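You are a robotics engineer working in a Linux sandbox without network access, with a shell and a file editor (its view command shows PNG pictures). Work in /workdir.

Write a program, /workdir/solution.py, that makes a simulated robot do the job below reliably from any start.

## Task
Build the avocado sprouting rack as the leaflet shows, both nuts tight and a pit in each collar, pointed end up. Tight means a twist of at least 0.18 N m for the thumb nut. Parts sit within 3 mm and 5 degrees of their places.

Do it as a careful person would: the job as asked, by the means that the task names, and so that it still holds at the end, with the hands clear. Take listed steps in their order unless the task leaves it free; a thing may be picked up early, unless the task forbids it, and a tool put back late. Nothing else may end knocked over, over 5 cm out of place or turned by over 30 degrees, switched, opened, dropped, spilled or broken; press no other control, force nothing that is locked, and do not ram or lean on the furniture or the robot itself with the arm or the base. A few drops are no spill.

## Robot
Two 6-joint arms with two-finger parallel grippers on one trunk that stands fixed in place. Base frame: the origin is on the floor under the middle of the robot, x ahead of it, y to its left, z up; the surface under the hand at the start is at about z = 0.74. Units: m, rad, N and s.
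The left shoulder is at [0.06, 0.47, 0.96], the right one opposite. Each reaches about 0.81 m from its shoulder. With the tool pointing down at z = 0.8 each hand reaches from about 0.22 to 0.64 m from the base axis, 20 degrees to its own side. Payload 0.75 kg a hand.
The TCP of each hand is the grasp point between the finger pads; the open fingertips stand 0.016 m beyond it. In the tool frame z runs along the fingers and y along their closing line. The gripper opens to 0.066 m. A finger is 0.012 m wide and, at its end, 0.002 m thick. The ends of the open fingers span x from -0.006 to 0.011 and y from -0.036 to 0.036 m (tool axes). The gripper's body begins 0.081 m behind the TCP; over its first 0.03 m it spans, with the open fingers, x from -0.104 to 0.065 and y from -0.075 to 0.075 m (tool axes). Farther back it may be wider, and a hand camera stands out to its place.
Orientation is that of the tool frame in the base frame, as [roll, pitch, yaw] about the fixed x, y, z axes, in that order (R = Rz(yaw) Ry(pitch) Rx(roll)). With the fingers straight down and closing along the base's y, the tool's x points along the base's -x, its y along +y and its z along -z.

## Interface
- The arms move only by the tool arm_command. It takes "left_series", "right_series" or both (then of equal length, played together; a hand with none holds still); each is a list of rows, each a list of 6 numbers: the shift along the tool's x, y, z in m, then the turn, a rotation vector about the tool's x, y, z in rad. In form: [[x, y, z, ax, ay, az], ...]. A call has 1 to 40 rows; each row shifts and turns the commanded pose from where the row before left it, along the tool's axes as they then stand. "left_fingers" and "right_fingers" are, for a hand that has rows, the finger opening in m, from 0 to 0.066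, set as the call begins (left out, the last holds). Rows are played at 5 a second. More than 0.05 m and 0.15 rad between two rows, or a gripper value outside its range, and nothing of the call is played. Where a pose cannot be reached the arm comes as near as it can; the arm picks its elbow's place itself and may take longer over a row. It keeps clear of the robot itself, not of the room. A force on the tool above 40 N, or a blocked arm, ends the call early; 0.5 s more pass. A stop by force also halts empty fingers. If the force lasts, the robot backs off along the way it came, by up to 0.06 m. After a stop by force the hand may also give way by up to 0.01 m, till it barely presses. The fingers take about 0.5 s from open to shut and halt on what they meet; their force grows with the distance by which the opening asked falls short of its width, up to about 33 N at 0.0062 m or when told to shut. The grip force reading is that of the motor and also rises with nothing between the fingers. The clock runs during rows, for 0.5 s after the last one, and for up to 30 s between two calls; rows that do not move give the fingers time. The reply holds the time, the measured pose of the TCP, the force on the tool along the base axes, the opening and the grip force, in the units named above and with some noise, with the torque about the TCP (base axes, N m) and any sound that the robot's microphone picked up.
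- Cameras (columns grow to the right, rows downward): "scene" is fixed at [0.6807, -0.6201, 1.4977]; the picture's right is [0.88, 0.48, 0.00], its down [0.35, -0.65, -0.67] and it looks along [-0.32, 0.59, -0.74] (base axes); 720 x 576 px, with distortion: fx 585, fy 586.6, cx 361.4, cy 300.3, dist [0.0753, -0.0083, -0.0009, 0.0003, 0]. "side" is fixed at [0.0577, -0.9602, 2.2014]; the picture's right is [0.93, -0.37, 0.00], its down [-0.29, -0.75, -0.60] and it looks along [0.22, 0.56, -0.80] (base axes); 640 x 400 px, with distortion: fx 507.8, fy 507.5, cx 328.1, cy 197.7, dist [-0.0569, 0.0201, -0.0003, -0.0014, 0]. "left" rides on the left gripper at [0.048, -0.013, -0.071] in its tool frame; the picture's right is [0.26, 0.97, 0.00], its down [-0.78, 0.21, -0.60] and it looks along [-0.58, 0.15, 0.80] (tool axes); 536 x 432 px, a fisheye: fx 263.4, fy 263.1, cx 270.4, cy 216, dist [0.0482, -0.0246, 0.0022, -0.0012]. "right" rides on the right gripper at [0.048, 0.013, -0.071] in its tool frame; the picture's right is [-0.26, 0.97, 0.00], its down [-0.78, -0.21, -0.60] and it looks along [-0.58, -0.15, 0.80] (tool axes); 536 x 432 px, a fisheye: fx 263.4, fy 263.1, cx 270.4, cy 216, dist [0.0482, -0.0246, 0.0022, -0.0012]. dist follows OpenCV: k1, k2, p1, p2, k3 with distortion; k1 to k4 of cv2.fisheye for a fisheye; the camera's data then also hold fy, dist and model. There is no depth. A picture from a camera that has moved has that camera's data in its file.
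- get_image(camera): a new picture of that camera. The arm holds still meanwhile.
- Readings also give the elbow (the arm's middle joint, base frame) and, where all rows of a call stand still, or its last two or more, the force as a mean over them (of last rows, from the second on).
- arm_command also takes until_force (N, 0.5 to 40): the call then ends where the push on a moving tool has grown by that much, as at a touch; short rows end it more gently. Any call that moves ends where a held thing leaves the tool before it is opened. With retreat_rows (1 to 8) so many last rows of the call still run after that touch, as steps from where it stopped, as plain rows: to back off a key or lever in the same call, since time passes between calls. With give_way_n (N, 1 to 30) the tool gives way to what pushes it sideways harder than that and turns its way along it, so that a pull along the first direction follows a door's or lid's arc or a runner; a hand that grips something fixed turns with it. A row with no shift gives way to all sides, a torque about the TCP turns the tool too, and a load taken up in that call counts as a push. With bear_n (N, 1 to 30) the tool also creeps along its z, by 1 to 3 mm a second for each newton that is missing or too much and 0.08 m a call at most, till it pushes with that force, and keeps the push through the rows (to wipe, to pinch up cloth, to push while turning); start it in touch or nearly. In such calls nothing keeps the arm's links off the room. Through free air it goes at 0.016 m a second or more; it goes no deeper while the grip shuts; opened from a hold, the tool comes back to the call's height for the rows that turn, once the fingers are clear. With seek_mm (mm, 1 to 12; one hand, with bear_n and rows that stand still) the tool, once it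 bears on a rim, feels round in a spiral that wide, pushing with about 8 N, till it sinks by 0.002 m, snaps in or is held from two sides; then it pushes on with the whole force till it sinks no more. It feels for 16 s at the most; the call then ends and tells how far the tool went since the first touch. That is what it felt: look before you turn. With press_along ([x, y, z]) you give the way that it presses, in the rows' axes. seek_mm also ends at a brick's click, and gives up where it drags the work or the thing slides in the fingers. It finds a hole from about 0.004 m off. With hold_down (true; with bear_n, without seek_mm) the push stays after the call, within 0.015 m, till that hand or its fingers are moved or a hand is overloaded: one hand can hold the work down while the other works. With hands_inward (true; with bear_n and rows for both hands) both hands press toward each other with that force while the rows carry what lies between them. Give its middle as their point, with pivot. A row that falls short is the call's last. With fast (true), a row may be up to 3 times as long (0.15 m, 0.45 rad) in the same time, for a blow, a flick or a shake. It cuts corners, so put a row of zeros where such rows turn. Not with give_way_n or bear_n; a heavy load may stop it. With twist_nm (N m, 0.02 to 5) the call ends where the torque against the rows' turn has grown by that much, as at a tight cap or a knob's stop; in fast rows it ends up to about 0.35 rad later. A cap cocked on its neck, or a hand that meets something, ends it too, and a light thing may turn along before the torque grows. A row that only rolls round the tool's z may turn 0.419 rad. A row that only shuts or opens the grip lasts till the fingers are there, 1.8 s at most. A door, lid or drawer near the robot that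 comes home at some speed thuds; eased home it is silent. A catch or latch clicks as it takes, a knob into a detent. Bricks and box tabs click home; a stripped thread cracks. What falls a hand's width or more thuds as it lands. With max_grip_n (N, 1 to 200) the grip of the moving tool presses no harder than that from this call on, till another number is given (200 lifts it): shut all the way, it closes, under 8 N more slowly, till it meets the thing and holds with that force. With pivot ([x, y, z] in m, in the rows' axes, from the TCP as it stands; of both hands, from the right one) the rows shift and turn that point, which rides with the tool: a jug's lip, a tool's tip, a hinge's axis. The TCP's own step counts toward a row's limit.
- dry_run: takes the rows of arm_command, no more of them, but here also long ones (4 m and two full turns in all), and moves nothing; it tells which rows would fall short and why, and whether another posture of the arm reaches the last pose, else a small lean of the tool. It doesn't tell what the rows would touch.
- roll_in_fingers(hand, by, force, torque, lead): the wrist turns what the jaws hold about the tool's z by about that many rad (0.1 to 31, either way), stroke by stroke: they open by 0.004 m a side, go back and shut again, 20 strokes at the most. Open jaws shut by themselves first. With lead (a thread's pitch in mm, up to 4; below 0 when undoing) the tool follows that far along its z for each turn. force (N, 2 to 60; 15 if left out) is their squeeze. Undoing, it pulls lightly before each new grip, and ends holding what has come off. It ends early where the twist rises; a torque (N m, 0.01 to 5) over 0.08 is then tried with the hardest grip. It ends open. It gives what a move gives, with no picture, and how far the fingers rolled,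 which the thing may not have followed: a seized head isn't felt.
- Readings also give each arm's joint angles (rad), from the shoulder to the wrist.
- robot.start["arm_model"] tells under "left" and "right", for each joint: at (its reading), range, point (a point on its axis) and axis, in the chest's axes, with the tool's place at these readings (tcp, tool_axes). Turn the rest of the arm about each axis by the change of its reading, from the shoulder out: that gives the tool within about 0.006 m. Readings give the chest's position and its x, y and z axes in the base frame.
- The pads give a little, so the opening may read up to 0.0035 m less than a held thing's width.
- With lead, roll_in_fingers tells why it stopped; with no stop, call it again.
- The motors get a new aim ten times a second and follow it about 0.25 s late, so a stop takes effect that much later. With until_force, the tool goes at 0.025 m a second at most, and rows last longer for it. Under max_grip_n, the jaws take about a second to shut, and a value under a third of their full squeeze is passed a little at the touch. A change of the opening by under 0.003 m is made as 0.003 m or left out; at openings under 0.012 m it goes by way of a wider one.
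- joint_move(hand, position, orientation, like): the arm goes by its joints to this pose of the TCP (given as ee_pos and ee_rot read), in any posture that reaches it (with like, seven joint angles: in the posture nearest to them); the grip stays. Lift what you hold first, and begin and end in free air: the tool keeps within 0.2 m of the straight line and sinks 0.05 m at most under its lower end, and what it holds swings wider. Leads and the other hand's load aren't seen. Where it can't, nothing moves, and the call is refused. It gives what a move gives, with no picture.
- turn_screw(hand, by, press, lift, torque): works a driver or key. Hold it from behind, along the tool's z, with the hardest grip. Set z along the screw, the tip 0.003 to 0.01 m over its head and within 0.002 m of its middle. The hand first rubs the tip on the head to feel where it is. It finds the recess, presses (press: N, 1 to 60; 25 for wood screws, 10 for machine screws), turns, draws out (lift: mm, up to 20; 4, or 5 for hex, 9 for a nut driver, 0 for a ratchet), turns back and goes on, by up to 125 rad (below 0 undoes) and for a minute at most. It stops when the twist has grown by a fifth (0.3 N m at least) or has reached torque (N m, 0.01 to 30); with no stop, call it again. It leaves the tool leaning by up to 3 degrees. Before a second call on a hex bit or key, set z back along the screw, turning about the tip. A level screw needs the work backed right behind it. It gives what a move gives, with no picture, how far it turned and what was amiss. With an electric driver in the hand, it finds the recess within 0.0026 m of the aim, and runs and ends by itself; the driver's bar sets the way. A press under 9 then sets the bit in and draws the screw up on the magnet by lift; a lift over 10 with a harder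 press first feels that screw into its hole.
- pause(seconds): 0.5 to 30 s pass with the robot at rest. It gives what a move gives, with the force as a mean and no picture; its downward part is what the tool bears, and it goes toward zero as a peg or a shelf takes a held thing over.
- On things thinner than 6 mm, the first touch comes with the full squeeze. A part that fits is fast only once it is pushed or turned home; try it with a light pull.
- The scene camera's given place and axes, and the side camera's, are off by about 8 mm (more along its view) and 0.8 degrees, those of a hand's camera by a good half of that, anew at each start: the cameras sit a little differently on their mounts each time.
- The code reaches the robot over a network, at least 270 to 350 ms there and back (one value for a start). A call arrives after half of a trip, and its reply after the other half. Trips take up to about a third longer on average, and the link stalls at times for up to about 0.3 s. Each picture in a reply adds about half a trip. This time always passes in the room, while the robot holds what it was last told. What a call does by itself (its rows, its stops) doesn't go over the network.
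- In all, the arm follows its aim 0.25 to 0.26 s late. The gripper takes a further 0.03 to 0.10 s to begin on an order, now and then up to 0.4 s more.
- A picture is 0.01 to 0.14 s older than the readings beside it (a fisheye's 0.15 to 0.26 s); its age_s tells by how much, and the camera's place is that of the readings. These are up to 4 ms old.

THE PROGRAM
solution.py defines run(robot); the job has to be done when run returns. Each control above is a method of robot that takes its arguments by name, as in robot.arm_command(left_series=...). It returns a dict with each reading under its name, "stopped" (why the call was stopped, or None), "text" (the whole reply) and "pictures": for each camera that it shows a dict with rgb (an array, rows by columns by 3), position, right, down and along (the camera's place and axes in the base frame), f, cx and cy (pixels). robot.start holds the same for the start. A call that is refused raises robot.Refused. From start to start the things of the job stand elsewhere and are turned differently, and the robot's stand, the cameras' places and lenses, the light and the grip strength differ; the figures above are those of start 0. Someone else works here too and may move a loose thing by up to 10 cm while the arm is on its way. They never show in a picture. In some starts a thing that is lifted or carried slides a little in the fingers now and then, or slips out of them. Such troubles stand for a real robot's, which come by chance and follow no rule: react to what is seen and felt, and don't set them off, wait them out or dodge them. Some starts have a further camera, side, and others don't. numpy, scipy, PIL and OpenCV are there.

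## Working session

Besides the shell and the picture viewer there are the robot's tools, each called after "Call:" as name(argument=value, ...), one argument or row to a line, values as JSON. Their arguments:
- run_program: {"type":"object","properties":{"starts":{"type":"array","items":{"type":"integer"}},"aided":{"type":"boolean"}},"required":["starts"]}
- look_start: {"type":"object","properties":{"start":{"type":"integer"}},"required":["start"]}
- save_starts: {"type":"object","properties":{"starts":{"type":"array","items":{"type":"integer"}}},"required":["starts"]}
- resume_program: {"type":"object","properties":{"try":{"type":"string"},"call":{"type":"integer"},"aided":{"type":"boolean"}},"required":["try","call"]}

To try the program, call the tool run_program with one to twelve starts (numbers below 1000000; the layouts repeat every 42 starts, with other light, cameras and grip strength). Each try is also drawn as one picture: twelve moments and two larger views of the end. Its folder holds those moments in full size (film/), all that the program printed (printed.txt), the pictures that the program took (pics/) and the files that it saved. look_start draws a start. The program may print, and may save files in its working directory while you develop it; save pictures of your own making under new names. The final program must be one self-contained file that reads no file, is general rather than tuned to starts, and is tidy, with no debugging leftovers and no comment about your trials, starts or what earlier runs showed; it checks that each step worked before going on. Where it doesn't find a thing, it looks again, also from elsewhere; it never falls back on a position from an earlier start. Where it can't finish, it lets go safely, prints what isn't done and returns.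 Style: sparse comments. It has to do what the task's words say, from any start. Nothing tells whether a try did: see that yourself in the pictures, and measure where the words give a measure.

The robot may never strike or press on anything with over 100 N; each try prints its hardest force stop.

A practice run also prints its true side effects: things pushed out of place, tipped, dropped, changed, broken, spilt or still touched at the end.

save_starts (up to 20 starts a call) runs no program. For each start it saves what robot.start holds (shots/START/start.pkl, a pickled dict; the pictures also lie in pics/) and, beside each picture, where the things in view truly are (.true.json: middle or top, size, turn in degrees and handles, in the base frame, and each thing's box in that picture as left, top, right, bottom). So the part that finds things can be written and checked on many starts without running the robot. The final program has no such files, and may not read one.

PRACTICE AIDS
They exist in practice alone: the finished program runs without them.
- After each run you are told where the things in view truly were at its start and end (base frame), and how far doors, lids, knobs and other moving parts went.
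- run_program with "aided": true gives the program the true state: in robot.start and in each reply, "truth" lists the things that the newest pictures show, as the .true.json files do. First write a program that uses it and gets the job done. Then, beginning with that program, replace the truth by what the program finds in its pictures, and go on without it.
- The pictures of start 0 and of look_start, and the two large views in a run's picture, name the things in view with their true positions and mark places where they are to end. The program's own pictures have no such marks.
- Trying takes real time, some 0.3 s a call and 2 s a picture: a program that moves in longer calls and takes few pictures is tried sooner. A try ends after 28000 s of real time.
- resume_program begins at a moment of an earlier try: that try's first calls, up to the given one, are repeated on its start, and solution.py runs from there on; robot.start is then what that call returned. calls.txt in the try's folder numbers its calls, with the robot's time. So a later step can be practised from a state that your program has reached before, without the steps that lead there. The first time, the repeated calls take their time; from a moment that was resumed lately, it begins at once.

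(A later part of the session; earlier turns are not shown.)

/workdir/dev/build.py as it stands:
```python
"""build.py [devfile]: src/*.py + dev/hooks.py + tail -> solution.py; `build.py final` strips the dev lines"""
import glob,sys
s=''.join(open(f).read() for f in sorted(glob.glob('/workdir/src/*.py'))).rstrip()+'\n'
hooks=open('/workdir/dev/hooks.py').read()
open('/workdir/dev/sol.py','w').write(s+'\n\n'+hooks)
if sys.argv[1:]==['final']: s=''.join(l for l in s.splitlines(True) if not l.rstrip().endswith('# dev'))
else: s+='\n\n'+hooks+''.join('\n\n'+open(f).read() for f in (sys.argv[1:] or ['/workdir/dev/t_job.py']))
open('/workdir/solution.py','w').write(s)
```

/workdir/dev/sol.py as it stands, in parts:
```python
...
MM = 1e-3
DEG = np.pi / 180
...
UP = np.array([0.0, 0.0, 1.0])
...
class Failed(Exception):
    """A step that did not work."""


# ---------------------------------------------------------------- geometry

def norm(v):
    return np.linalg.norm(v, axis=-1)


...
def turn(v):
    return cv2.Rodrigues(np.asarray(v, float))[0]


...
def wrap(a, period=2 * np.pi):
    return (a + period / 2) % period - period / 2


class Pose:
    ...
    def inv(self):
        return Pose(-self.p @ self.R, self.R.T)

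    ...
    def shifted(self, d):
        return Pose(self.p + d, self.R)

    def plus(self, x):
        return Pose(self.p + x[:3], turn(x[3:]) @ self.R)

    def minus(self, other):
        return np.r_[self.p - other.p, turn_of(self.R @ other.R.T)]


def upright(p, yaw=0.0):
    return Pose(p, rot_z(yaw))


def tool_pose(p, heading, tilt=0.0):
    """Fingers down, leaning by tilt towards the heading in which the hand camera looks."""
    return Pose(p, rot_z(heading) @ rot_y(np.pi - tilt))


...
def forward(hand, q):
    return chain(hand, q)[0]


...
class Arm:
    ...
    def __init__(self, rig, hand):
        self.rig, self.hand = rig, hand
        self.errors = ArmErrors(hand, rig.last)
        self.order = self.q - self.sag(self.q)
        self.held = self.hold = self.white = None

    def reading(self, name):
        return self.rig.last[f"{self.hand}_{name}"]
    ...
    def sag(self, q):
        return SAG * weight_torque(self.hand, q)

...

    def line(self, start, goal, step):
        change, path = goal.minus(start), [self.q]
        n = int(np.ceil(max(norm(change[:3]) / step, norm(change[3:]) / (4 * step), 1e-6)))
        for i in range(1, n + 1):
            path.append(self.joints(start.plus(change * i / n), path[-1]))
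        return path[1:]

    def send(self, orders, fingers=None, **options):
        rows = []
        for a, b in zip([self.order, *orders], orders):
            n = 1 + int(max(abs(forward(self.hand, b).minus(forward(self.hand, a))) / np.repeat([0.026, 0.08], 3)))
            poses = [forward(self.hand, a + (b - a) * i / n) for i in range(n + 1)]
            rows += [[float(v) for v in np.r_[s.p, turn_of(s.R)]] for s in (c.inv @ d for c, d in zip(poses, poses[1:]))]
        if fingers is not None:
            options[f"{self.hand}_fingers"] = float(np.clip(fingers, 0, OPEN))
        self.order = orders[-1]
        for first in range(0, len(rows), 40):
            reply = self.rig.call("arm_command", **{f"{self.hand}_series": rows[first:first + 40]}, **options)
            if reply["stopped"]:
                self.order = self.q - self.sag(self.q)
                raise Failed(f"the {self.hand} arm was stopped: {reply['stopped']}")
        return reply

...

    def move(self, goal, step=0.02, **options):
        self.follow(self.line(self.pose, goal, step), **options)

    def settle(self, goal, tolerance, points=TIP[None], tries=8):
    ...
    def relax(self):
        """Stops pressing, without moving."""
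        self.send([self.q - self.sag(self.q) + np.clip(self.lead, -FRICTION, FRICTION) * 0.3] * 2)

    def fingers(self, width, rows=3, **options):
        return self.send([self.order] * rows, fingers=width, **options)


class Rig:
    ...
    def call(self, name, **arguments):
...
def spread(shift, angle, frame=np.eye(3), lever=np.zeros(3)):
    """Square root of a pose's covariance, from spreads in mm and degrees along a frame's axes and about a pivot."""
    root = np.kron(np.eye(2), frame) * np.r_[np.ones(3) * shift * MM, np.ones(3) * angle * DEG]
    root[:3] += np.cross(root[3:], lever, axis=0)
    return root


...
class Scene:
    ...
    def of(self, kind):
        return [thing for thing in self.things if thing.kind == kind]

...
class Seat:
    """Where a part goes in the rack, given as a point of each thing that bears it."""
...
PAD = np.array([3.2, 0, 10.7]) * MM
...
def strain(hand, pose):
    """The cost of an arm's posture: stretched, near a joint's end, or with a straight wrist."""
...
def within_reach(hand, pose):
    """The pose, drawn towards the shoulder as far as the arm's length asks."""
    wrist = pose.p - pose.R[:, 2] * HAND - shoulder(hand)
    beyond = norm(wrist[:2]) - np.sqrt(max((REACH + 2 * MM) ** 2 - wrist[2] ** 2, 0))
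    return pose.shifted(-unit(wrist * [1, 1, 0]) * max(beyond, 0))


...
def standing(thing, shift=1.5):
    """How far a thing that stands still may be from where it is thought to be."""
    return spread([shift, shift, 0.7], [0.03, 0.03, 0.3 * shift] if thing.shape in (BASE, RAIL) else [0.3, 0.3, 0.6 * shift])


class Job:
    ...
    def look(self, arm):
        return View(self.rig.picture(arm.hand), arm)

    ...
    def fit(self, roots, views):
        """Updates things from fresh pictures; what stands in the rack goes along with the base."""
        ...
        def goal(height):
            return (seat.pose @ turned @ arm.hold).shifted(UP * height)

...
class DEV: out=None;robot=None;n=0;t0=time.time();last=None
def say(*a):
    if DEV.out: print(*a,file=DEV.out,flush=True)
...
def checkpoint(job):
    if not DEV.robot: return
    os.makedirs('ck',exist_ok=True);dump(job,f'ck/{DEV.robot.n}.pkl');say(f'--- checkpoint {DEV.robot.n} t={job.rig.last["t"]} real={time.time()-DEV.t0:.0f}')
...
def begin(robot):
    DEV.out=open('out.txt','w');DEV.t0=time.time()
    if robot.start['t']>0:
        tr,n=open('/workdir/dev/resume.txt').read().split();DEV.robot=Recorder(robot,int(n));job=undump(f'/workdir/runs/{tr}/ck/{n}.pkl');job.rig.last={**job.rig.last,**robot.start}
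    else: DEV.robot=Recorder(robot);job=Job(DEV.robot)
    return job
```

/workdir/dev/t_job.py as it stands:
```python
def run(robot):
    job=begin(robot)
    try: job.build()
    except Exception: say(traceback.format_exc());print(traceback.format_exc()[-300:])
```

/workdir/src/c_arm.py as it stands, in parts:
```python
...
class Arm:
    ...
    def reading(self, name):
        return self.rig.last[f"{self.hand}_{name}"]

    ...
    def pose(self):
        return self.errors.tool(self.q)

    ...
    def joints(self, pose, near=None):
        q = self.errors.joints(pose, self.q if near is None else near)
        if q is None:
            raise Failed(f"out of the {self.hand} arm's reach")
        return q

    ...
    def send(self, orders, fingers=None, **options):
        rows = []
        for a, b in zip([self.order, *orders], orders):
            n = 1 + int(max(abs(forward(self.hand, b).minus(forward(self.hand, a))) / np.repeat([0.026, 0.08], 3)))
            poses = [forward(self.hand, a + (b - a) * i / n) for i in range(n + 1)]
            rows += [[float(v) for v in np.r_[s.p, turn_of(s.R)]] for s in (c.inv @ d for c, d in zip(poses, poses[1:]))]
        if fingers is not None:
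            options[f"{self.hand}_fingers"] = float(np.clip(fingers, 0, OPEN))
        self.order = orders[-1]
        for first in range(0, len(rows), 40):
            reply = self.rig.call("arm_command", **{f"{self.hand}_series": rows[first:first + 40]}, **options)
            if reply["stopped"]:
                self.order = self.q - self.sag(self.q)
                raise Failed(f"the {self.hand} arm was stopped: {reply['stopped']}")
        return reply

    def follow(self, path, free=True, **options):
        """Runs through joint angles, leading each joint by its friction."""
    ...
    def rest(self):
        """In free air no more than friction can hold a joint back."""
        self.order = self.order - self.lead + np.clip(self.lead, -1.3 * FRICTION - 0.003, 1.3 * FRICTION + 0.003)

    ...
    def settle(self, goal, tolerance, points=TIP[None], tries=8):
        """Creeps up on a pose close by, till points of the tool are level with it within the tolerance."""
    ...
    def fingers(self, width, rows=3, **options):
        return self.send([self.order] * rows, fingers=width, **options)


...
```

View /workdir/tmp/a.png

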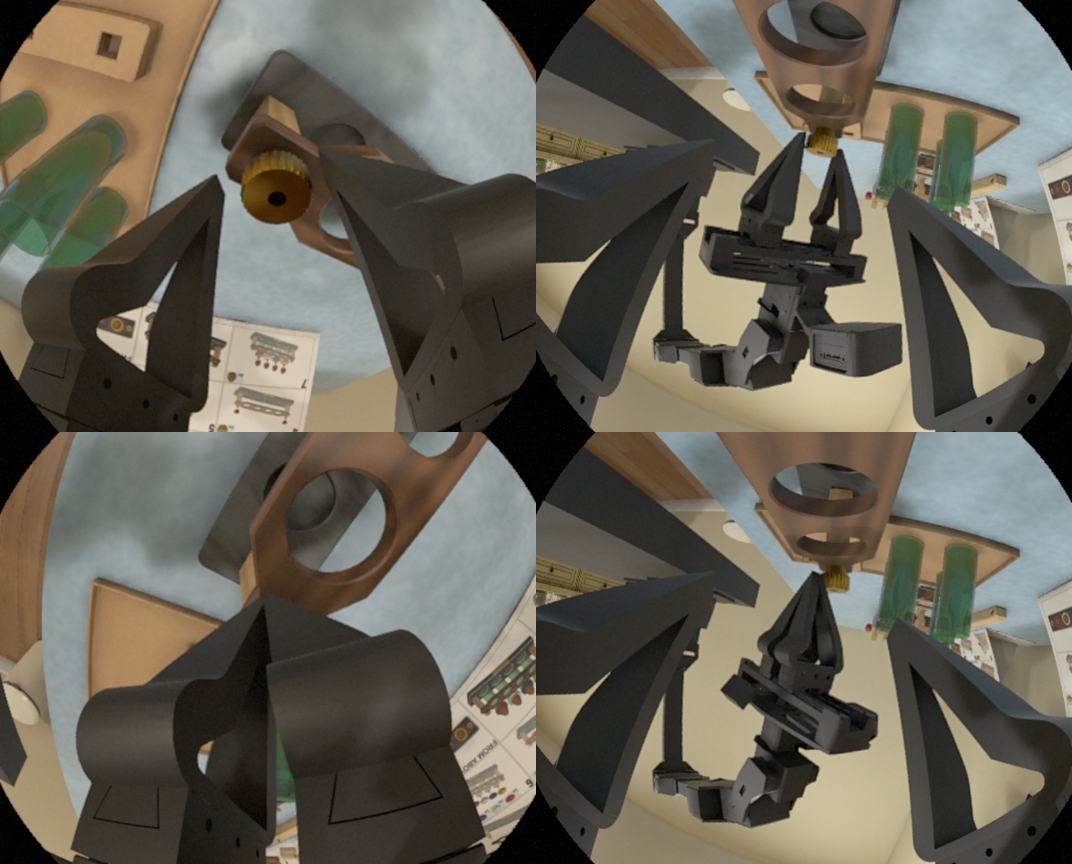

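```bash
cd /workdir && python3 - <<'EOF'
import re
p='src/c_arm.py';s=open(p).read()
s=s.replace("""            n = 1 + int(max(abs(forward(self.hand, b).minus(forward(self.hand, a))) / np.repeat([0.026, 0.08], 3)))
""","""            n = 1 + int(max(norm(forward(self.hand, b).minus(forward(self.hand, a)).reshape(2, 3)) / [0.036, 0.125]))
""")
open(p,'w').write(s)
EOF
cat > dev/t_x.py <<'EOF'
def st(a,m): say(m,'#%d'%DEV.robot.n,(a.pose.p/MM).round(1),round(a.pose.yaw/DEG),'w',a.width,'g',a.reading('grip_force'),'F',a.reading('contact_force'),'T',a.reading('torque'),'lead',(a.lead*1e3).round())
def run(robot):
    job=begin(robot);a=job.arms['right'];o=job.arms['left'];S=job.scene;base=S.of('base')[0];post=job.placed['post',152];rail=S.of('rail')[0]
    try:
        nut=a.held;a.held=None
        seat=Seat(base,{post:(0,0,87)},10,.7)
        a.fingers(.042)
        hold=tool_pose([0,0,.0145],0,0)@Pose(-PAD)
        def tool(h,dz=0): return upright(nut.pose.p+UP*dz,h)@hold
        H=np.arange(170,-171,-5)*DEG
        say([(round(h/DEG),round(strain('right',tool(h)),1)) for h in H[::2]])
        h0,h1=150*DEG,-80*DEG
        h=wrap(a.pose.yaw-np.pi)
        def sweep(ha,hb,dz,**k):
            path=[a.q]
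            for f in np.linspace(0,1,2+int(abs(hb-ha)/.12))[1:]: path.append(a.joints(tool(ha+f*(hb-ha),dz*f),path[-1]))
            a.follow(path[1:],**k)
        for k in range(14):
            sweep(h,h0,0)
            job.fit({nut:spread([1,1,1],.5)},[job.look(a),job.look(o)]);say('   nut',(nut.pose.p-seat.pose.p)/MM)
            a.settle(tool(h0),1*MM,PAD[None],4)
            if nut.pose.p[2]-seat.pose.p[2]<1.2*MM: checkpoint(job)
            a.fingers(0,5,max_grip_n=15);st(a,'shut')
            try: sweep(h0,h1,-1.2*MM,free=False,twist_nm=.12)
            except Failed as e: say(e);st(a,'stop');checkpoint(job);break
            st(a,'turned');say('     off',(a.pose.inv@(nut.pose@[0,0,.0145])-PAD)/MM)
            h=h1;a.fingers(.042);a.rest()
        say(job.rig.last['text'])
    except Exception: say(traceback.format_exc()[-500:])
EOF
python3 dev/build.py dev/t_x.py
```

```text
(no output)
```

Call:
resume_program(
  try="018_start0",
  call=246,
  aided=true,
)

```text
start 0: the program ran to its end; ended at 788 s after 80 calls; force stops 0; side effects: sprout nut0 is still touched; picture: runs/021_start0/film.png
truly, at the start (base frame, m): slate rack base middle [0.409, -0.024, 0.751], turned -93.0 degrees; walnut rail middle [0.563, -0.025, 0.746], turned -79.0 degrees; rack post middle [0.403, -0.293, 0.797], turned -87.0 degrees; rack post middle [0.408, -0.373, 0.797], turned -87.0 degrees; glass vase middle [0.483, -0.286, 0.799], turned 3.0 degrees; yellow pit collar middle [0.503, 0.206, 0.754], turned 115.0 degrees; avocado pit middle [0.358, 0.332, 0.766], turned -5.0 degrees; glass vase middle [0.488, -0.371, 0.799], turned 3.0 degrees; blue pit collar middle [0.34, 0.249, 0.754], turned -5.0 degrees; avocado pit middle [0.433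, 0.326, 0.766], turned -5.0 degrees; glass vase middle [0.552, -0.271, 0.799], turned -86.0 degrees; white pit collar middle [0.585, 0.226, 0.754], turned -5.0 degrees; avocado pit middle [0.508, 0.319, 0.766], turned -5.0 degrees; glass vase middle [0.573, -0.366, 0.799], turned 3.0 degrees; red pit collar middle [0.422, 0.241, 0.754], turned -5.0 degrees; avocado pit middle [0.582, 0.312, 0.766], turned -5.0 degrees
truly, at the end (base frame, m): slate rack base middle [0.409, -0.024, 0.751], turned -93.0 degrees; walnut rail middle [0.407, -0.024, 0.829], turned -92.0 degrees; rack post middle [0.414, 0.129, 0.796], turned 87.0 degrees; rack post middle [0.401, -0.175, 0.797], turned -94.0 degrees; glass vase middle [0.483, -0.286, 0.799], turned 3.0 degrees; yellow pit collar middle [0.503, 0.206, 0.754], turned 115.0 degrees; avocado pit middle [0.358, 0.332, 0.766], turned -5.0 degrees; glass vase middle [0.488, -0.371, 0.799], turned 3.0 degrees; blue pit collar middle [0.34, 0.249, 0.754], turned -5.0 degrees; avocado pit middle [0.433, 0.326, 0.766], turned -5.0 degrees; glass vase middle [0.552, -0.271, 0.799], turned -86.0 degrees; white pit collar middle [0.585, 0.226, 0.754], turned -5.0 degrees; avocado pit middle [0.508, 0.319, 0.766], turned -5.0 degrees; glass vase middle [0.573, -0.366, 0.799], turned 3.0 degrees; red pit collar middle [0.422, 0.241, 0.754], turned -5.0 degrees; avocado pit middle [0.582, 0.312, 0.766], turned -5.0 degrees
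```

```bash
cd /workdir && cat runs/021*/out.txt;  cat runs/021*/calls.txt | tail -2
```

```text
[(170, np.float64(0.2)), (160, np.float64(0.2)), (150, np.float64(0.1)), (140, np.float64(0.1)), (130, np.float64(0.1)), (120, np.float64(0.1)), (110, np.float64(0.1)), (100, np.float64(0.0)), (90, np.float64(0.0)), (80, np.float64(0.0)), (70, np.float64(0.0)), (60, np.float64(0.0)), (50, np.float64(0.0)), (40, np.float64(0.0)), (30, np.float64(0.0)), (20, np.float64(0.0)), (10, np.float64(0.0)), (0, np.float64(0.0)), (-10, np.float64(0.0)), (-20, np.float64(0.0)), (-30, np.float64(0.1)), (-40, np.float64(0.1)), (-50, np.float64(0.1)), (-60, np.float64(0.1)), (-70, np.float64(0.1)), (-80, np.float64(0.2)), (-90, np.float64(0.2)), (-100, np.float64(0.2)), (-110, np.float64(0.8)), (-120, np.float64(2.3)), (-130, 1000.0), (-140, 1000.0), (-150, 1000.0), (-160, np.float64(2.1)), (-170, np.float64(0.7))]
      fit#250 nut 0.69/132/0.78 [0.2 -0.2 -0.1] [-0.5 -0.9 0.2]
   nut [ 0.7103 -0.9734  6.2216]
      settled 0 [0.1 1.  0.2]
shut #251 [ 393.  -181.3  865.5] -30 w 0.0248 g 12.1 F [1.3, 0.6, -0.4] T [-0.04, 0.06, 0.05] lead [ 0. -8.  6. -1.  1.  2.]
turned #252 [ 396.5 -185.8  864.8] 101 w 0.0248 g 12.6 F [1.4, 2.2, 0.2] T [-0.08, 0.09, 0.03] lead [ 1. -7.  6.  2.  1.  9.]
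     off [-0.2926  0.8981 -0.5268]
      fit#256 nut 0.69/134/0.78 [-0.1 0.5 -0.4] [-0.0 -0.5 0.0]
   nut [ 0.693  -0.5023  5.7929]
      settled 1 [ 0.8 -0.   0.5]
shut #258 [ 393.5 -181.6  864.9] -30 w 0.0256 g 11.8 F [0.7, 0.8, -0.3] T [0.08, -0.14, 0.0] lead [-1. -9.  6.  3.  2. -0.]
turned #259 [ 396.  -185.1  864.1] 100 w 0.0256 g 12.7 F [2.5, 1.9, -0.8] T [0.04, -0.05, 0.09] lead [-1. -8.  7.  4. -1.  4.]
     off [-0.5328  1.1799 -0.7845]
      fit#263 nut 0.69/131/0.79 [0.2 -0.4 -0.6] [-0.2 -0.5 0.0]
   nut [ 1.022  -0.8967  5.1582]
      settled 0 [ 0.2 -0.   0.9]
shut #264 [ 393.4 -182.   865. ] -30 w 0.0252 g 12.3 F [1.4, 1.2, 0.5] T [-0.05, 0.03, 0.03] lead [ 0. -8.  5.  1.  1.  2.]
turned #265 [ 396.6 -185.2  864.7] 101 w 0.0248 g 15.3 F [0.8, 1.4, 0.8] T [-0.13, 0.16, 0.03] lead [-1. -7.  9.  4. -4. 10.]
     off [-0.6955  0.7605  0.4464]
      fit#269 nut 0.72/133/0.78 [0.2 0.1 -0.7] [0.3 -0.4 -0.0]
   nut [ 1.3114 -0.7102  4.4535]
      settled 0 [ 0.4 -0.3  1.3]
shut #270 [ 394.3 -181.7  864.9] -30 w 0.0252 g 12.3 F [1.5, 1.2, -0.4] T [-0.06, 0.07, -0.02] lead [-1. -8.  8.  3. -1.  1.]
turned #271 [ 397.3 -184.6  864.8] 101 w 0.0252 g 15.9 F [1.7, 2.2, 0.9] T [-0.05, 0.09, 0.03] lead [-0. -8. 14.  2. -9. 10.]
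     off [-1.0743  0.179   1.2558]
      fit#275 nut 0.71/133/0.79 [0.2 0.1 -0.4] [0.1 -0.4 0.1]
   nut [ 1.569 -0.621  4.092]
      settled 3 [ 0.4 -1.2  0.7]
shut #280 [ 395.1 -182.8  863.7] -30 w 0.0256 g 12.2 F [1.3, 1.8, 2.5] T [0.03, 0.04, -0.01] lead [-7.  9. 12.  5. -4.  1.]
turned #281 [ 397.5 -184.4  863.7] 101 w 0.0252 g 16.0 F [1.6, 1.0, -1.3] T [-0.05, 0.07, 0.07] lead [ -1. -10.  15.   2.  -9.   7.]
     off [-1.1853  0.1192  0.5298]
      fit#285 nut 0.71/134/0.76 [-0.2 0.0 -0.9] [0.3 -0.1 0.3]
   nut [ 1.3673 -0.5335  3.2129]
      settled 3 [ 0.3 -0.2  1.3]
shut #290 [ 395.4 -181.8  864. ] -30 w 0.0248 g 12.3 F [-1.7, -2.0, 0.5] T [0.0, -0.02, 0.05] lead [-7.  8.  6.  5. -4.  4.]
turned #291 [ 398.  -183.5  863.4] 101 w 0.0245 g 15.5 F [0.7, 1.3, 0.5] T [-0.14, 0.19, 0.1] lead [ -3. -10.  17.   7.  -8.  13.]
     off [-1.9741 -0.7773  1.092 ]
      fit#295 nut 0.71/134/0.79 [0.2 -0.0 -0.6] [0.1 -0.3 0.2]
   nut [ 1.6248 -0.5392  2.6405]
      settled 0 [0.1 0.8 1.4]
shut #296 [ 393.8 -180.6  863.3] -30 w 0.0256 g 12.4 F [0.3, 1.1, 0.3] T [0.06, -0.14, -0.06] lead [-3. -9. 10.  1. -4.  2.]
turned #297 [ 397.5 -184.6  862.8] 101 w 0.0256 g 12.2 F [1.4, 1.0, 0.4] T [-0.07, -0.07, 0.07] lead [-0. -8. 13.  2. -9. 20.]
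     off [-0.9972  0.1383  1.074 ]
      fit#301 nut 0.74/133/0.79 [-0.2 0.3 -0.8] [0.4 -0.2 0.3]
   nut [ 1.4933 -0.1408  1.8844]
      settled 3 [-0.8  0.1 -0.4]
shut #305 [ 393.6 -181.3  860.5] -30 w 0.0252 g 16.4 F [0.2, 0.7, -0.3] T [0.09, 0.01, 0.0] lead [-9.  6.  6.  1. -2.  0.]
turned #306 [ 396.5 -184.1  860. ] 101 w 0.0248 g 15.4 F [2.4, 2.3, -1.5] T [-0.04, 0.06, 0.07] lead [ -2. -11.  12.   3.  -7.   5.]
     off [-1.3156  0.8687 -0.944 ]
      fit#310 nut 0.74/132/0.78 [0.1 -0.2 -0.6] [0.2 0.2 0.1]
   nut [ 1.6012 -0.2655  1.2674]
      settled 3 [-0.  -0.3 -0.3]
shut #315 [ 394.2 -182.3  859. ] -30 w 0.0248 g 12.5 F [-0.1, 2.2, -0.1] T [0.1, -0.03, 0.03] lead [-11.   6.   9.   5.  -1.  -1.]
turned #316 [ 396.4 -184.   859. ] 101 w 0.0248 g 16.4 F [2.2, 0.6, -1.9] T [-0.13, 0.01, 0.08] lead [ -4. -11.  10.   6.  -5.  11.]
     off [-1.636   1.1391 -1.3248]
      fit#320 nut 0.75/134/0.80 [-0.2 0.2 -0.7] [0.1 -0.0 0.2]
   nut [ 1.4193 -0.0044  0.5285]
      settled 3 [0.2 1.  0.6]
--- checkpoint 324 t=777.2 real=256
shut #325 [ 394.1 -181.2  859.5] -30 w 0.0256 g 12.4 F [-0.6, -0.7, 0.4] T [0.13, -0.05, 0.0] lead [-10.  12.  12.   2.  -5.   5.]
   [#326 arm_command] stopped in row 20 (right hand): the torque grew by the amount asked; the commanded pose is now the measured one ['stopped in row 20 (right hand): the torque grew by the amount asked; the commanded pose is now the measured one']
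the right arm was stopped: stopped in row 20 (right hand): the torque grew by the amount asked; the commanded pose is now the measured one
stop #326 [ 400.6 -179.3  860.9] -155 w 0.0248 g 14.8 F [1.6, 1.0, 0.0] T [0.01, 0.07, -0.22] lead [ 0. -0.  0.  0.  0.  0.]
--- checkpoint 326 t=788.0 real=272
t: 788.0
left_ee_pos: [0.4221, -0.0429, 0.9027]
left_ee_rot: [3.105, 0.929, 1.204]
left_contact_force: [-0.7, 0.1, 0.2]
left_torque: [-0.01, 0.0, -0.01]
left_grip_width: 0.0659
left_grip_force: 0.0
left_joint angles: [0.719, 0.84, 0.0, 1.049, 1.002, 1.066, -1.632]
left_elbow: [0.258, 0.2972, 1.116]
right_ee_pos: [0.4023, -0.1673, 0.8609]
right_ee_rot: [3.116, 0.035, -2.705]
right_contact_force: [1.6, 1.0, 0.0]
right_torque: [0.01, 0.07, -0.22]
right_grip_width: 0.0248
right_grip_force: 14.8
right_joint angles: [0.717, 0.454, 0.0, 1.614, 0.017, 1.033, 0.271]
right_elbow: [0.2002, -0.3482, 1.2031]
right joints allow a turn about the tool's z of: [2.793, -3.316]
chest position: [0.0, 0.0001, 0.96]
chest axes: [[1.0, 0.0, 0.0], [0.0, 1.0, 0.0], [0.0, 0.0, 1.0]]
stopped in row 20 (right hand): the torque grew by the amount asked; the commanded pose is now the measured one
325 779.9 s arm_command
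326 788.0 s arm_command
```

```bash
cd /workdir && cat > dev/t_x.py <<'EOF'
def st(a,m): say(m,'#%d'%DEV.robot.n,(a.pose.p/MM).round(1),round(a.pose.yaw/DEG,1),'w',a.width,'g',a.reading('grip_force'),'F',a.reading('contact_force'),'T',a.reading('torque'),'lead',(a.lead*1e3).round())
def run(robot):
    job=begin(robot);a=job.arms['right'];o=job.arms['left'];S=job.scene;base=S.of('base')[0];post=job.placed['post',152];rail=S.of('rail')[0]
    try:
        nut=min(S.of('nut'),key=lambda t:-t.pose.p[2])
        seat=Seat(base,{post:(0,0,87)},10,.7)
        hold=tool_pose([0,0,.0145],0,0)@Pose(-PAD)
        def tool(h,dz=0): return upright(nut.pose.p+UP*dz,h)@hold
        def sweep(ha,hb,dz,**k):
            path=[a.q]
            for f in np.linspace(0,1,2+int(abs(hb-ha)/.12))[1:]: path.append(a.joints(tool(ha+f*(hb-ha),dz*f),path[-1]))
            a.follow(path[1:],**k)
        def see():
            job.fit({nut:spread([2,2,1],.5),rail:spread(1.5,[1,.5,.5]),base:standing(base)},[job.look(a),job.look(o)]);say('   nut',(nut.pose.p-seat.pose.p)/MM)
        a.fingers(.042);see()
        r=job.rig.call('get_image',camera='scene');say([t for t in r['truth']['things'] if 'nut' in t['name']] if isinstance(r['truth'],dict) else [t for t in r['truth'] if 'nut' in str(t)])
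        for force in (15,200):
            h=wrap(a.pose.yaw-np.pi);h0=90*DEG
            sweep(h,h0,0);see();a.settle(tool(h0),1*MM,PAD[None],4)
            a.fingers(0,5,max_grip_n=force);st(a,'shut')
            for k in range(14):
                sweep(h0-k*.07,h0-k*.07-.07,-1.5*MM,free=False);st(a,'step')
            a.relax();a.fingers(.042);a.rest();see()
    except Exception: say(traceback.format_exc()[-500:])
EOF
python3 dev/build.py dev/t_x.py;echo "021_start0 326" > dev/resume.txt
```

```text
(no output)
```

Call:
resume_program(
  try="021_start0",
  call=326,
  aided=true,
)

```text
start 0: the program ran to its end; ended at 855 s after 52 calls; force stops 0; side effects: none; picture: runs/022_start0/film.png
truly, at the start (base frame, m): slate rack base middle [0.409, -0.024, 0.751], turned -93.0 degrees; walnut rail middle [0.563, -0.025, 0.746], turned -79.0 degrees; rack post middle [0.403, -0.293, 0.797], turned -87.0 degrees; rack post middle [0.408, -0.373, 0.797], turned -87.0 degrees; glass vase middle [0.483, -0.286, 0.799], turned 3.0 degrees; yellow pit collar middle [0.503, 0.206, 0.754], turned 115.0 degrees; avocado pit middle [0.358, 0.332, 0.766], turned -5.0 degrees; glass vase middle [0.488, -0.371, 0.799], turned 3.0 degrees; blue pit collar middle [0.34, 0.249, 0.754], turned -5.0 degrees; avocado pit middle [0.433, 0.326, 0.766], turned -5.0 degrees; glass vase middle [0.552, -0.271, 0.799], turned -86.0 degrees; white pit collar middle [0.585, 0.226, 0.754], turned -5.0 degrees; avocado pit middle [0.508, 0.319, 0.766], turned -5.0 degrees; glass vase middle [0.573, -0.366, 0.799], turned 3.0 degrees; red pit collar middle [0.422, 0.241, 0.754], turned -5.0 degrees; avocado pit middle [0.582, 0.312, 0.766], turned -5.0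 degrees
truly, at the end (base frame, m): slate rack base middle [0.409, -0.024, 0.751], turned -93.0 degrees; walnut rail middle [0.409, -0.024, 0.828], turned -93.0 degrees; rack post middle [0.401, -0.175, 0.795], turned -95.0 degrees; glass vase middle [0.483, -0.286, 0.799], turned 3.0 degrees; yellow pit collar middle [0.503, 0.206, 0.754], turned 115.0 degrees; avocado pit middle [0.358, 0.332, 0.766], turned -5.0 degrees; glass vase middle [0.488, -0.371, 0.799], turned 3.0 degrees; blue pit collar middle [0.34, 0.249, 0.754], turned -5.0 degrees; avocado pit middle [0.433, 0.326, 0.766], turned -5.0 degrees; glass vase middle [0.552, -0.271, 0.799], turned -86.0 degrees; white pit collar middle [0.585, 0.226, 0.754], turned -5.0 degrees; avocado pit middle [0.508, 0.319, 0.766], turned -5.0 degrees; glass vase middle [0.573, -0.366, 0.799], turned 3.0 degrees; red pit collar middle [0.422, 0.241, 0.754], turned -5.0 degrees; avocado pit middle [0.582, 0.312, 0.766], turned -5.0 degrees; thumb nut middle [0.401, -0.175, 0.844], turned -7.0 degrees
```

```bash
cd /workdir && cat runs/022*/out.txt;  cat runs/022*/calls.txt | tail -2
```

```text
      fit#329 nut 0.64/142/0.45 [-1.0 0.1 -0.7] [-0.4 1.0 -0.2] | rail 0.71/411/0.64 [-0.7 -1.1 -0.1] [0.2 0.4 0.3] | base 0.70/273/0.41 [0.2 -0.7 0.1] [0.0 -0.0 -0.1]
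   nut [ 0.2675  0.0435 -0.213 ]
[{'name': 'walnut rail', 'centre': [0.409, -0.024, 0.828], 'size': [0.34, 0.06, 0.012], 'yaw': -93.0, 'tilt': 0, 'foot_top_z': [0.822, 0.834]}]
      fit#333 nut 0.61/173/0.75 [0.3 -0.3 0.1] [0.3 0.1 0.1] | rail 0.69/445/0.81 [0.7 -0.4 -0.1] [-0.0 0.0 -0.1] | base 0.60/222/0.56 [0.7 -0.1 0.2] [-0.0 0.0 -0.1]
   nut [ 0.5578 -0.2376 -0.1513]
      settled 1 [-0.8  0.2 -1.2]
shut #335 [ 395.3 -179.4  857.8] -89.7 w 0.0252 g 12.8 F [1.7, 2.0, -0.4] T [-0.06, 0.0, 0.0] lead [ -4. -13.   3.   3.   2.   4.]
step #336 [ 395.8 -179.3  857.8] -93.2 w 0.0248 g 15.6 F [-2.5, -3.4, 1.4] T [-0.03, -0.04, 0.1] lead [-6.  9. -5.  3. -5. 14.]
step #337 [ 396.1 -178.9  857.6] -96.7 w 0.0248 g 15.9 F [-0.1, -0.3, 2.4] T [0.02, -0.14, 0.2] lead [-6.  8.  6.  2. -2. 23.]
step #338 [ 396.  -179.   857.6] -100.6 w 0.0248 g 15.7 F [0.3, -1.1, 2.1] T [-0.04, -0.04, 0.26] lead [-6.  9.  4.  1. -3. 24.]
step #339 [ 396.5 -178.7  857.4] -104.5 w 0.0248 g 15.2 F [0.6, 0.3, 2.5] T [-0.03, 0.06, 0.26] lead [-6.  9.  3.  1. -1. 27.]
step #340 [ 396.2 -179.4  857.2] -108.6 w 0.0248 g 16.8 F [-1.5, -0.2, 1.8] T [0.02, -0.05, 0.26] lead [-6.  6.  6.  2. -6. 24.]
step #341 [ 396.2 -179.7  857.2] -112.6 w 0.0252 g 17.1 F [-1.0, -0.4, 0.2] T [0.03, 0.0, 0.21] lead [-5. -3.  8.  1. -6. 26.]
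step #342 [ 396.4 -179.9  857.3] -116.6 w 0.0252 g 16.4 F [0.6, 0.1, -0.1] T [0.01, -0.04, 0.21] lead [-6. -9.  7.  1. -5. 24.]
step #343 [ 397.  -179.4  857.6] -120.5 w 0.0252 g 16.5 F [2.3, 1.1, -1.1] T [-0.03, 0.01, 0.19] lead [-6. -8.  2.  1. -2. 27.]
step #344 [ 397.  -179.7  857.6] -125.0 w 0.0252 g 15.2 F [0.1, -0.2, -0.4] T [0.03, -0.03, 0.12] lead [-6. -1. -3. -1. -1. 19.]
step #345 [ 397.4 -179.4  857.5] -129.2 w 0.0248 g 14.3 F [-1.8, -1.4, 0.5] T [-0.01, 0.12, 0.1] lead [-6. 10. -9. -1.  1. 15.]
step #346 [ 397.8 -179.4  857.4] -132.6 w 0.0248 g 15.2 F [-2.9, -1.9, 1.3] T [0.03, 0.03, 0.19] lead [-6.  9. -7. -0.  1. 25.]
step #347 [ 398.1 -179.3  857.6] -137.0 w 0.0248 g 15.0 F [-2.3, -1.2, 0.3] T [0.03, -0.01, 0.26] lead [-7.  8. -5.  2. -1. 18.]
step #348 [ 398.3 -179.3  857.6] -140.6 w 0.0252 g 15.5 F [1.6, 1.7, 3.0] T [-0.02, 0.05, 0.22] lead [-7. -1.  9.  3. -1. 24.]
step #349 [ 398.1 -179.8  857.6] -144.9 w 0.0252 g 16.2 F [2.4, 1.5, 0.3] T [0.03, 0.01, 0.19] lead [-7. -7.  7.  3. -1. 19.]
      fit#353 nut 0.67/157/0.44 [-0.3 0.1 0.0] [0.1 0.7 0.0] | rail 0.72/388/0.61 [0.2 -0.0 0.2] [0.1 -0.0 -0.2] | base 0.73/275/0.35 [-0.7 -0.2 -0.1] [-0.0 -0.0 0.1]
   nut [ 0.1292 -0.1556 -0.1093]
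      fit#356 nut 0.64/173/0.69 [0.5 -0.1 0.2] [-0.1 -0.5 0.1] | rail 0.70/448/0.80 [0.6 -0.0 0.0] [-0.2 -0.0 -0.1] | base 0.60/223/0.54 [0.6 0.3 -0.1] [0.0 0.0 -0.0]
   nut [ 0.7105 -0.2436  0.1231]
      settled 3 [-0.1  0.3  0.6]
shut #360 [ 397.5 -178.5  860.6] -89.8 w 0.0248 g 32.8 F [0.7, 0.8, 0.6] T [-0.01, -0.1, 0.01] lead [  0. -14.  -2.   4.  -5.   6.]
step #361 [ 396.7 -179.2  859.4] -92.6 w 0.0248 g 32.9 F [0.2, -0.8, 3.8] T [-0.04, -0.07, 0.22] lead [-6. 13.  8.  7. -2. 23.]
step #362 [ 396.5 -179.2  859.2] -97.0 w 0.0248 g 32.8 F [0.4, 0.1, 5.5] T [-0.09, 0.09, 0.18] lead [-6. 13.  4.  4. -1. 17.]
step #363 [ 396.5 -179.2  859. ] -100.7 w 0.0245 g 32.9 F [-3.8, -2.7, 3.5] T [-0.04, 0.04, 0.15] lead [-7. 12. -7.  5. -3. 20.]
step #364 [ 396.9 -178.9  859. ] -104.3 w 0.0245 g 33.5 F [-3.7, -2.8, 3.1] T [0.04, 0.0, 0.33] lead [-7. 10. -4.  5. -6. 27.]
step #365 [ 397.  -178.7  858.9] -108.4 w 0.0245 g 33.5 F [0.9, 0.0, 6.2] T [-0.04, 0.05, 0.37] lead [-7. 10. 10.  3. -5. 28.]
step #366 [ 397.1 -178.7  858.9] -112.2 w 0.0245 g 33.0 F [1.6, 0.5, 9.0] T [-0.07, 0.07, 0.42] lead [-7. 12.  7.  4. -1. 29.]
step #367 [ 397.2 -178.7  858.9] -116.3 w 0.0245 g 33.2 F [0.2, 0.7, 6.5] T [-0.09, 0.07, 0.47] lead [-8. 11.  7.  4. -3. 29.]
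step #368 [ 397.5 -178.5  858.8] -120.4 w 0.0248 g 33.6 F [1.2, 0.0, 7.1] T [-0.09, 0.06, 0.39] lead [-8. 12.  7.  4.  1. 26.]
step #369 [ 397.6 -178.5  858.8] -124.3 w 0.0248 g 32.9 F [-0.6, -0.3, 4.2] T [0.02, 0.06, 0.36] lead [-8. 12.  1.  4.  3. 27.]
step #370 [ 397.5 -178.9  858.7] -128.8 w 0.0248 g 33.3 F [-2.5, -2.4, 2.5] T [0.07, 0.0, 0.27] lead [-9. 11. -6.  6. -2. 17.]
step #371 [ 398.4 -178.4  858.9] -132.9 w 0.0248 g 32.2 F [1.1, 0.4, 4.3] T [0.02, 0.08, 0.23] lead [-9.  9.  5.  4. -3. 17.]
step #372 [ 398.4 -178.7  858.7] -136.7 w 0.0248 g 32.4 F [0.6, 0.7, 4.2] T [0.02, 0.04, 0.21] lead [-8.  9. 11.  2. -3. 22.]
step #373 [ 398.3 -179.4  858.5] -140.9 w 0.0245 g 32.7 F [-1.0, -0.4, 4.9] T [0.02, -0.02, 0.2] lead [-7. 10.  9.  1. -2. 21.]
step #374 [ 398.5 -179.6  858.4] -144.8 w 0.0245 g 32.9 F [-0.4, 0.4, 4.7] T [0.07, 0.08, 0.36] lead [-8.  9. 10.  3. -3. 20.]
      fit#378 nut 0.68/159/0.43 [-0.5 0.3 -0.3] [0.4 0.5 -0.3] | rail 0.70/390/0.62 [-0.7 0.2 -0.1] [0.2 0.1 0.1] | base 0.72/271/0.35 [-0.7 -0.1 -0.2] [0.0 0.0 0.0]
   nut [ 0.1323  0.0879 -0.2217]
377 854.5 s get_image
378 855.0 s get_image
```

```bash
cd /workdir
python3 - <<'EOF'
p='src/c_arm.py';s=open(p).read()
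s=s.replace("""        rows = []
        for a, b in zip([self.order, *orders], orders):
            n = 1 + int(max(norm(forward(self.hand, b).minus(forward(self.hand, a)).reshape(2, 3)) / [0.036, 0.125]))
""","""        rows, longest = [], np.array([0.036, 0.125]) * (3 if options.get("fast") else 1)
        for a, b in zip([self.order, *orders], orders):
            n = 1 + int(max(norm(forward(self.hand, b).minus(forward(self.hand, a)).reshape(2, 3)) / longest))
""")
s=s.replace("""                self.order = self.q - self.sag(self.q)
                raise Failed(f"the {self.hand} arm was stopped: {reply['stopped']}")
        return reply
""","""                self.order = self.q - self.sag(self.q)
                stop = Twisted if "torque grew" in reply["stopped"] else Failed
                raise stop(f"the {self.hand} arm {reply['stopped']}")
""")
s=s.replace("""        return self.send([self.order] * rows, fingers=width, **options)""","""        self.send([self.order] * rows, fingers=width, **options)""")
s=s.replace('''    def line(self, start, goal, step):
        change, path = goal.minus(start), [self.q]
        n = int(np.ceil(max(norm(change[:3]) / step, norm(change[3:]) / (4 * step), 1e-6)))
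        for i in range(1, n + 1):
            path.append(self.joints(start.plus(change * i / n), path[-1]))
        return path[1:]

''','')
s=s.replace('''    def move(self, goal, step=0.02, **options):
        self.follow(self.line(self.pose, goal, step), **options)
''','''    def trace(self, poses, **options):
        self.follow(list(itertools.accumulate(poses, lambda q, pose: self.joints(pose, q), initial=self.q))[1:], **options)

    def move(self, goal, step=0.02, **options):
        start, change = self.pose, goal.minus(self.pose)
        n = 1 + int(max(norm(change[:3]) / step, norm(change[3:]) / (4 * step)))
        self.trace([start.plus(change * i / n) for i in range(1, n + 1)], **options)

    def rise(self, height, step=0.02, **options):
        self.move(within_reach(self.hand, self.pose.shifted(UP * height)), step, **options)
''')
open(p,'w').write(s)
p='src/a_geom.py';s=open(p).read()
s=s.replace('''    """A step that did not work."""
''','''    """A step that did not work."""


class Twisted(Failed):
    """A turn that ended at the twist asked for."""
''')
open(p,'w').write(s)
EOF
grep -n "line(" src/*.py dev/*.py | grep -v sol.py | grep -v outline; sed -n 1,30p dev/offl.py; cat dev/d4.py
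```

```text
dev/plot.py:8:        for y in np.linspace(y0,y1,5): cv2.line(im,f(x0,y),f(x1,y),(220,220,220));cv2.putText(im,'%.3g'%y,(2,f(x0,y)[1]),0,.4,(0,0,0))
from sol import *
import pickle,time,sys
from util import mont,dots
np.set_printoptions(precision=2,suppress=True,linewidth=180)
def load(run):
    log=pickle.load(open(f'/workdir/runs/{run}/log.pkl','rb'))
    class R_: start=log[0][2]
    rig=Rig(R_);V=[]
    for n,k,r in log:
        if 'left_ee_pos' in r: rig.last=r
        if n=='get_image' and k['camera'] in SIDE: V.append(View(r['pictures'][k['camera']],rig.arms[k['camera']]))
    return rig,V,log[0][2].get('truth')
def crude_masks(V):
    for h in SIDE:
        W=[v for v in V if v.hand==h and v.width>.064]
        m=(np.percentile([v.rgb.max(2) for v in W[:16]],85,axis=0)>60).astype(np.uint8)
        for v in W: v.free=cv2.erode(m,np.ones((5,5),np.uint8))
def calibrated(run):
    rig,V,truth=load(run)
    S=[v for h in SIDE for v in [v for v in V if v.hand==h and v.width>.064][:16]]
    c=Calibration(S,{h:a.errors for h,a in rig.arms.items()})
    for v in V:
        if v not in S: v.pose=rig.arms[v.hand].errors.camera(v.q);v.mask(rig.arms[v.hand].errors.mount)
    return rig,V,truth,c
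def unview(d):
    v=View.__new__(View);v.__dict__.update(d);v.pose=Pose(*d['pose']);v.rgb=np.float32(v.rgb);v.blocked=Thing('hand',gripper(66),Pose([0,0,5]));return v
from colstat import *
def job(s):
    d=get(s);V=d['V'];T=things(s);t0=time.time()
    for h in SIDE:
        W=[v for v in V if v.hand==h];w=table_colour(W)
        for v in W:v.white=w
    S=Scene();S.discover(V);S.map(V,d['points'])
    err=[min(norm(u.pose.p-t.pose.p) for u in T if u.kind==t.kind)*1e3 for t in S.things if t.kind!='holder']
    pickle.dump(dict(things=[(t.kind,t.pose.p,t.pose.R) for t in S.things],table=S.table,clutter=S.clutter.data,bare=S.bare),open(f'../cache/scene{s}.pkl','wb'))
    im=np.ascontiguousarray(mosaic(V,.745,res=CELL,xr=BENCH[:,0],yr=BENCH[:,1]));b=S.bare[::-1,::-1][:im.shape[0],:im.shape[1]]
    im[:b.shape[0],:b.shape[1]][(b>0)&(b<.004)]=(255,0,0)
    for p in S.spots(S.of('red')[0]): cv2.circle(im,(int((BENCH[1,1]-p[1])/CELL),int((BENCH[1,0]-p[0])/CELL)),4,(0,255,0),-1)
    return f'{s} {time.time()-t0:.0f}s {S.missing()} n={len(S.things)} maxerr {max(err):.1f} '+' '.join(f'{t.kind}:{t.support*100:.0f}/{t.tint*100:.0f}' for t in S.things if t.kind!='holder'),im
from multiprocessing import Pool
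cv2.setNumThreads(1);ims=[]
for r,im in Pool(2).imap(job,RUNS):print(r);ims.append(im)
mont(ims,'../tmp/a.png',3,list(RUNS))
```

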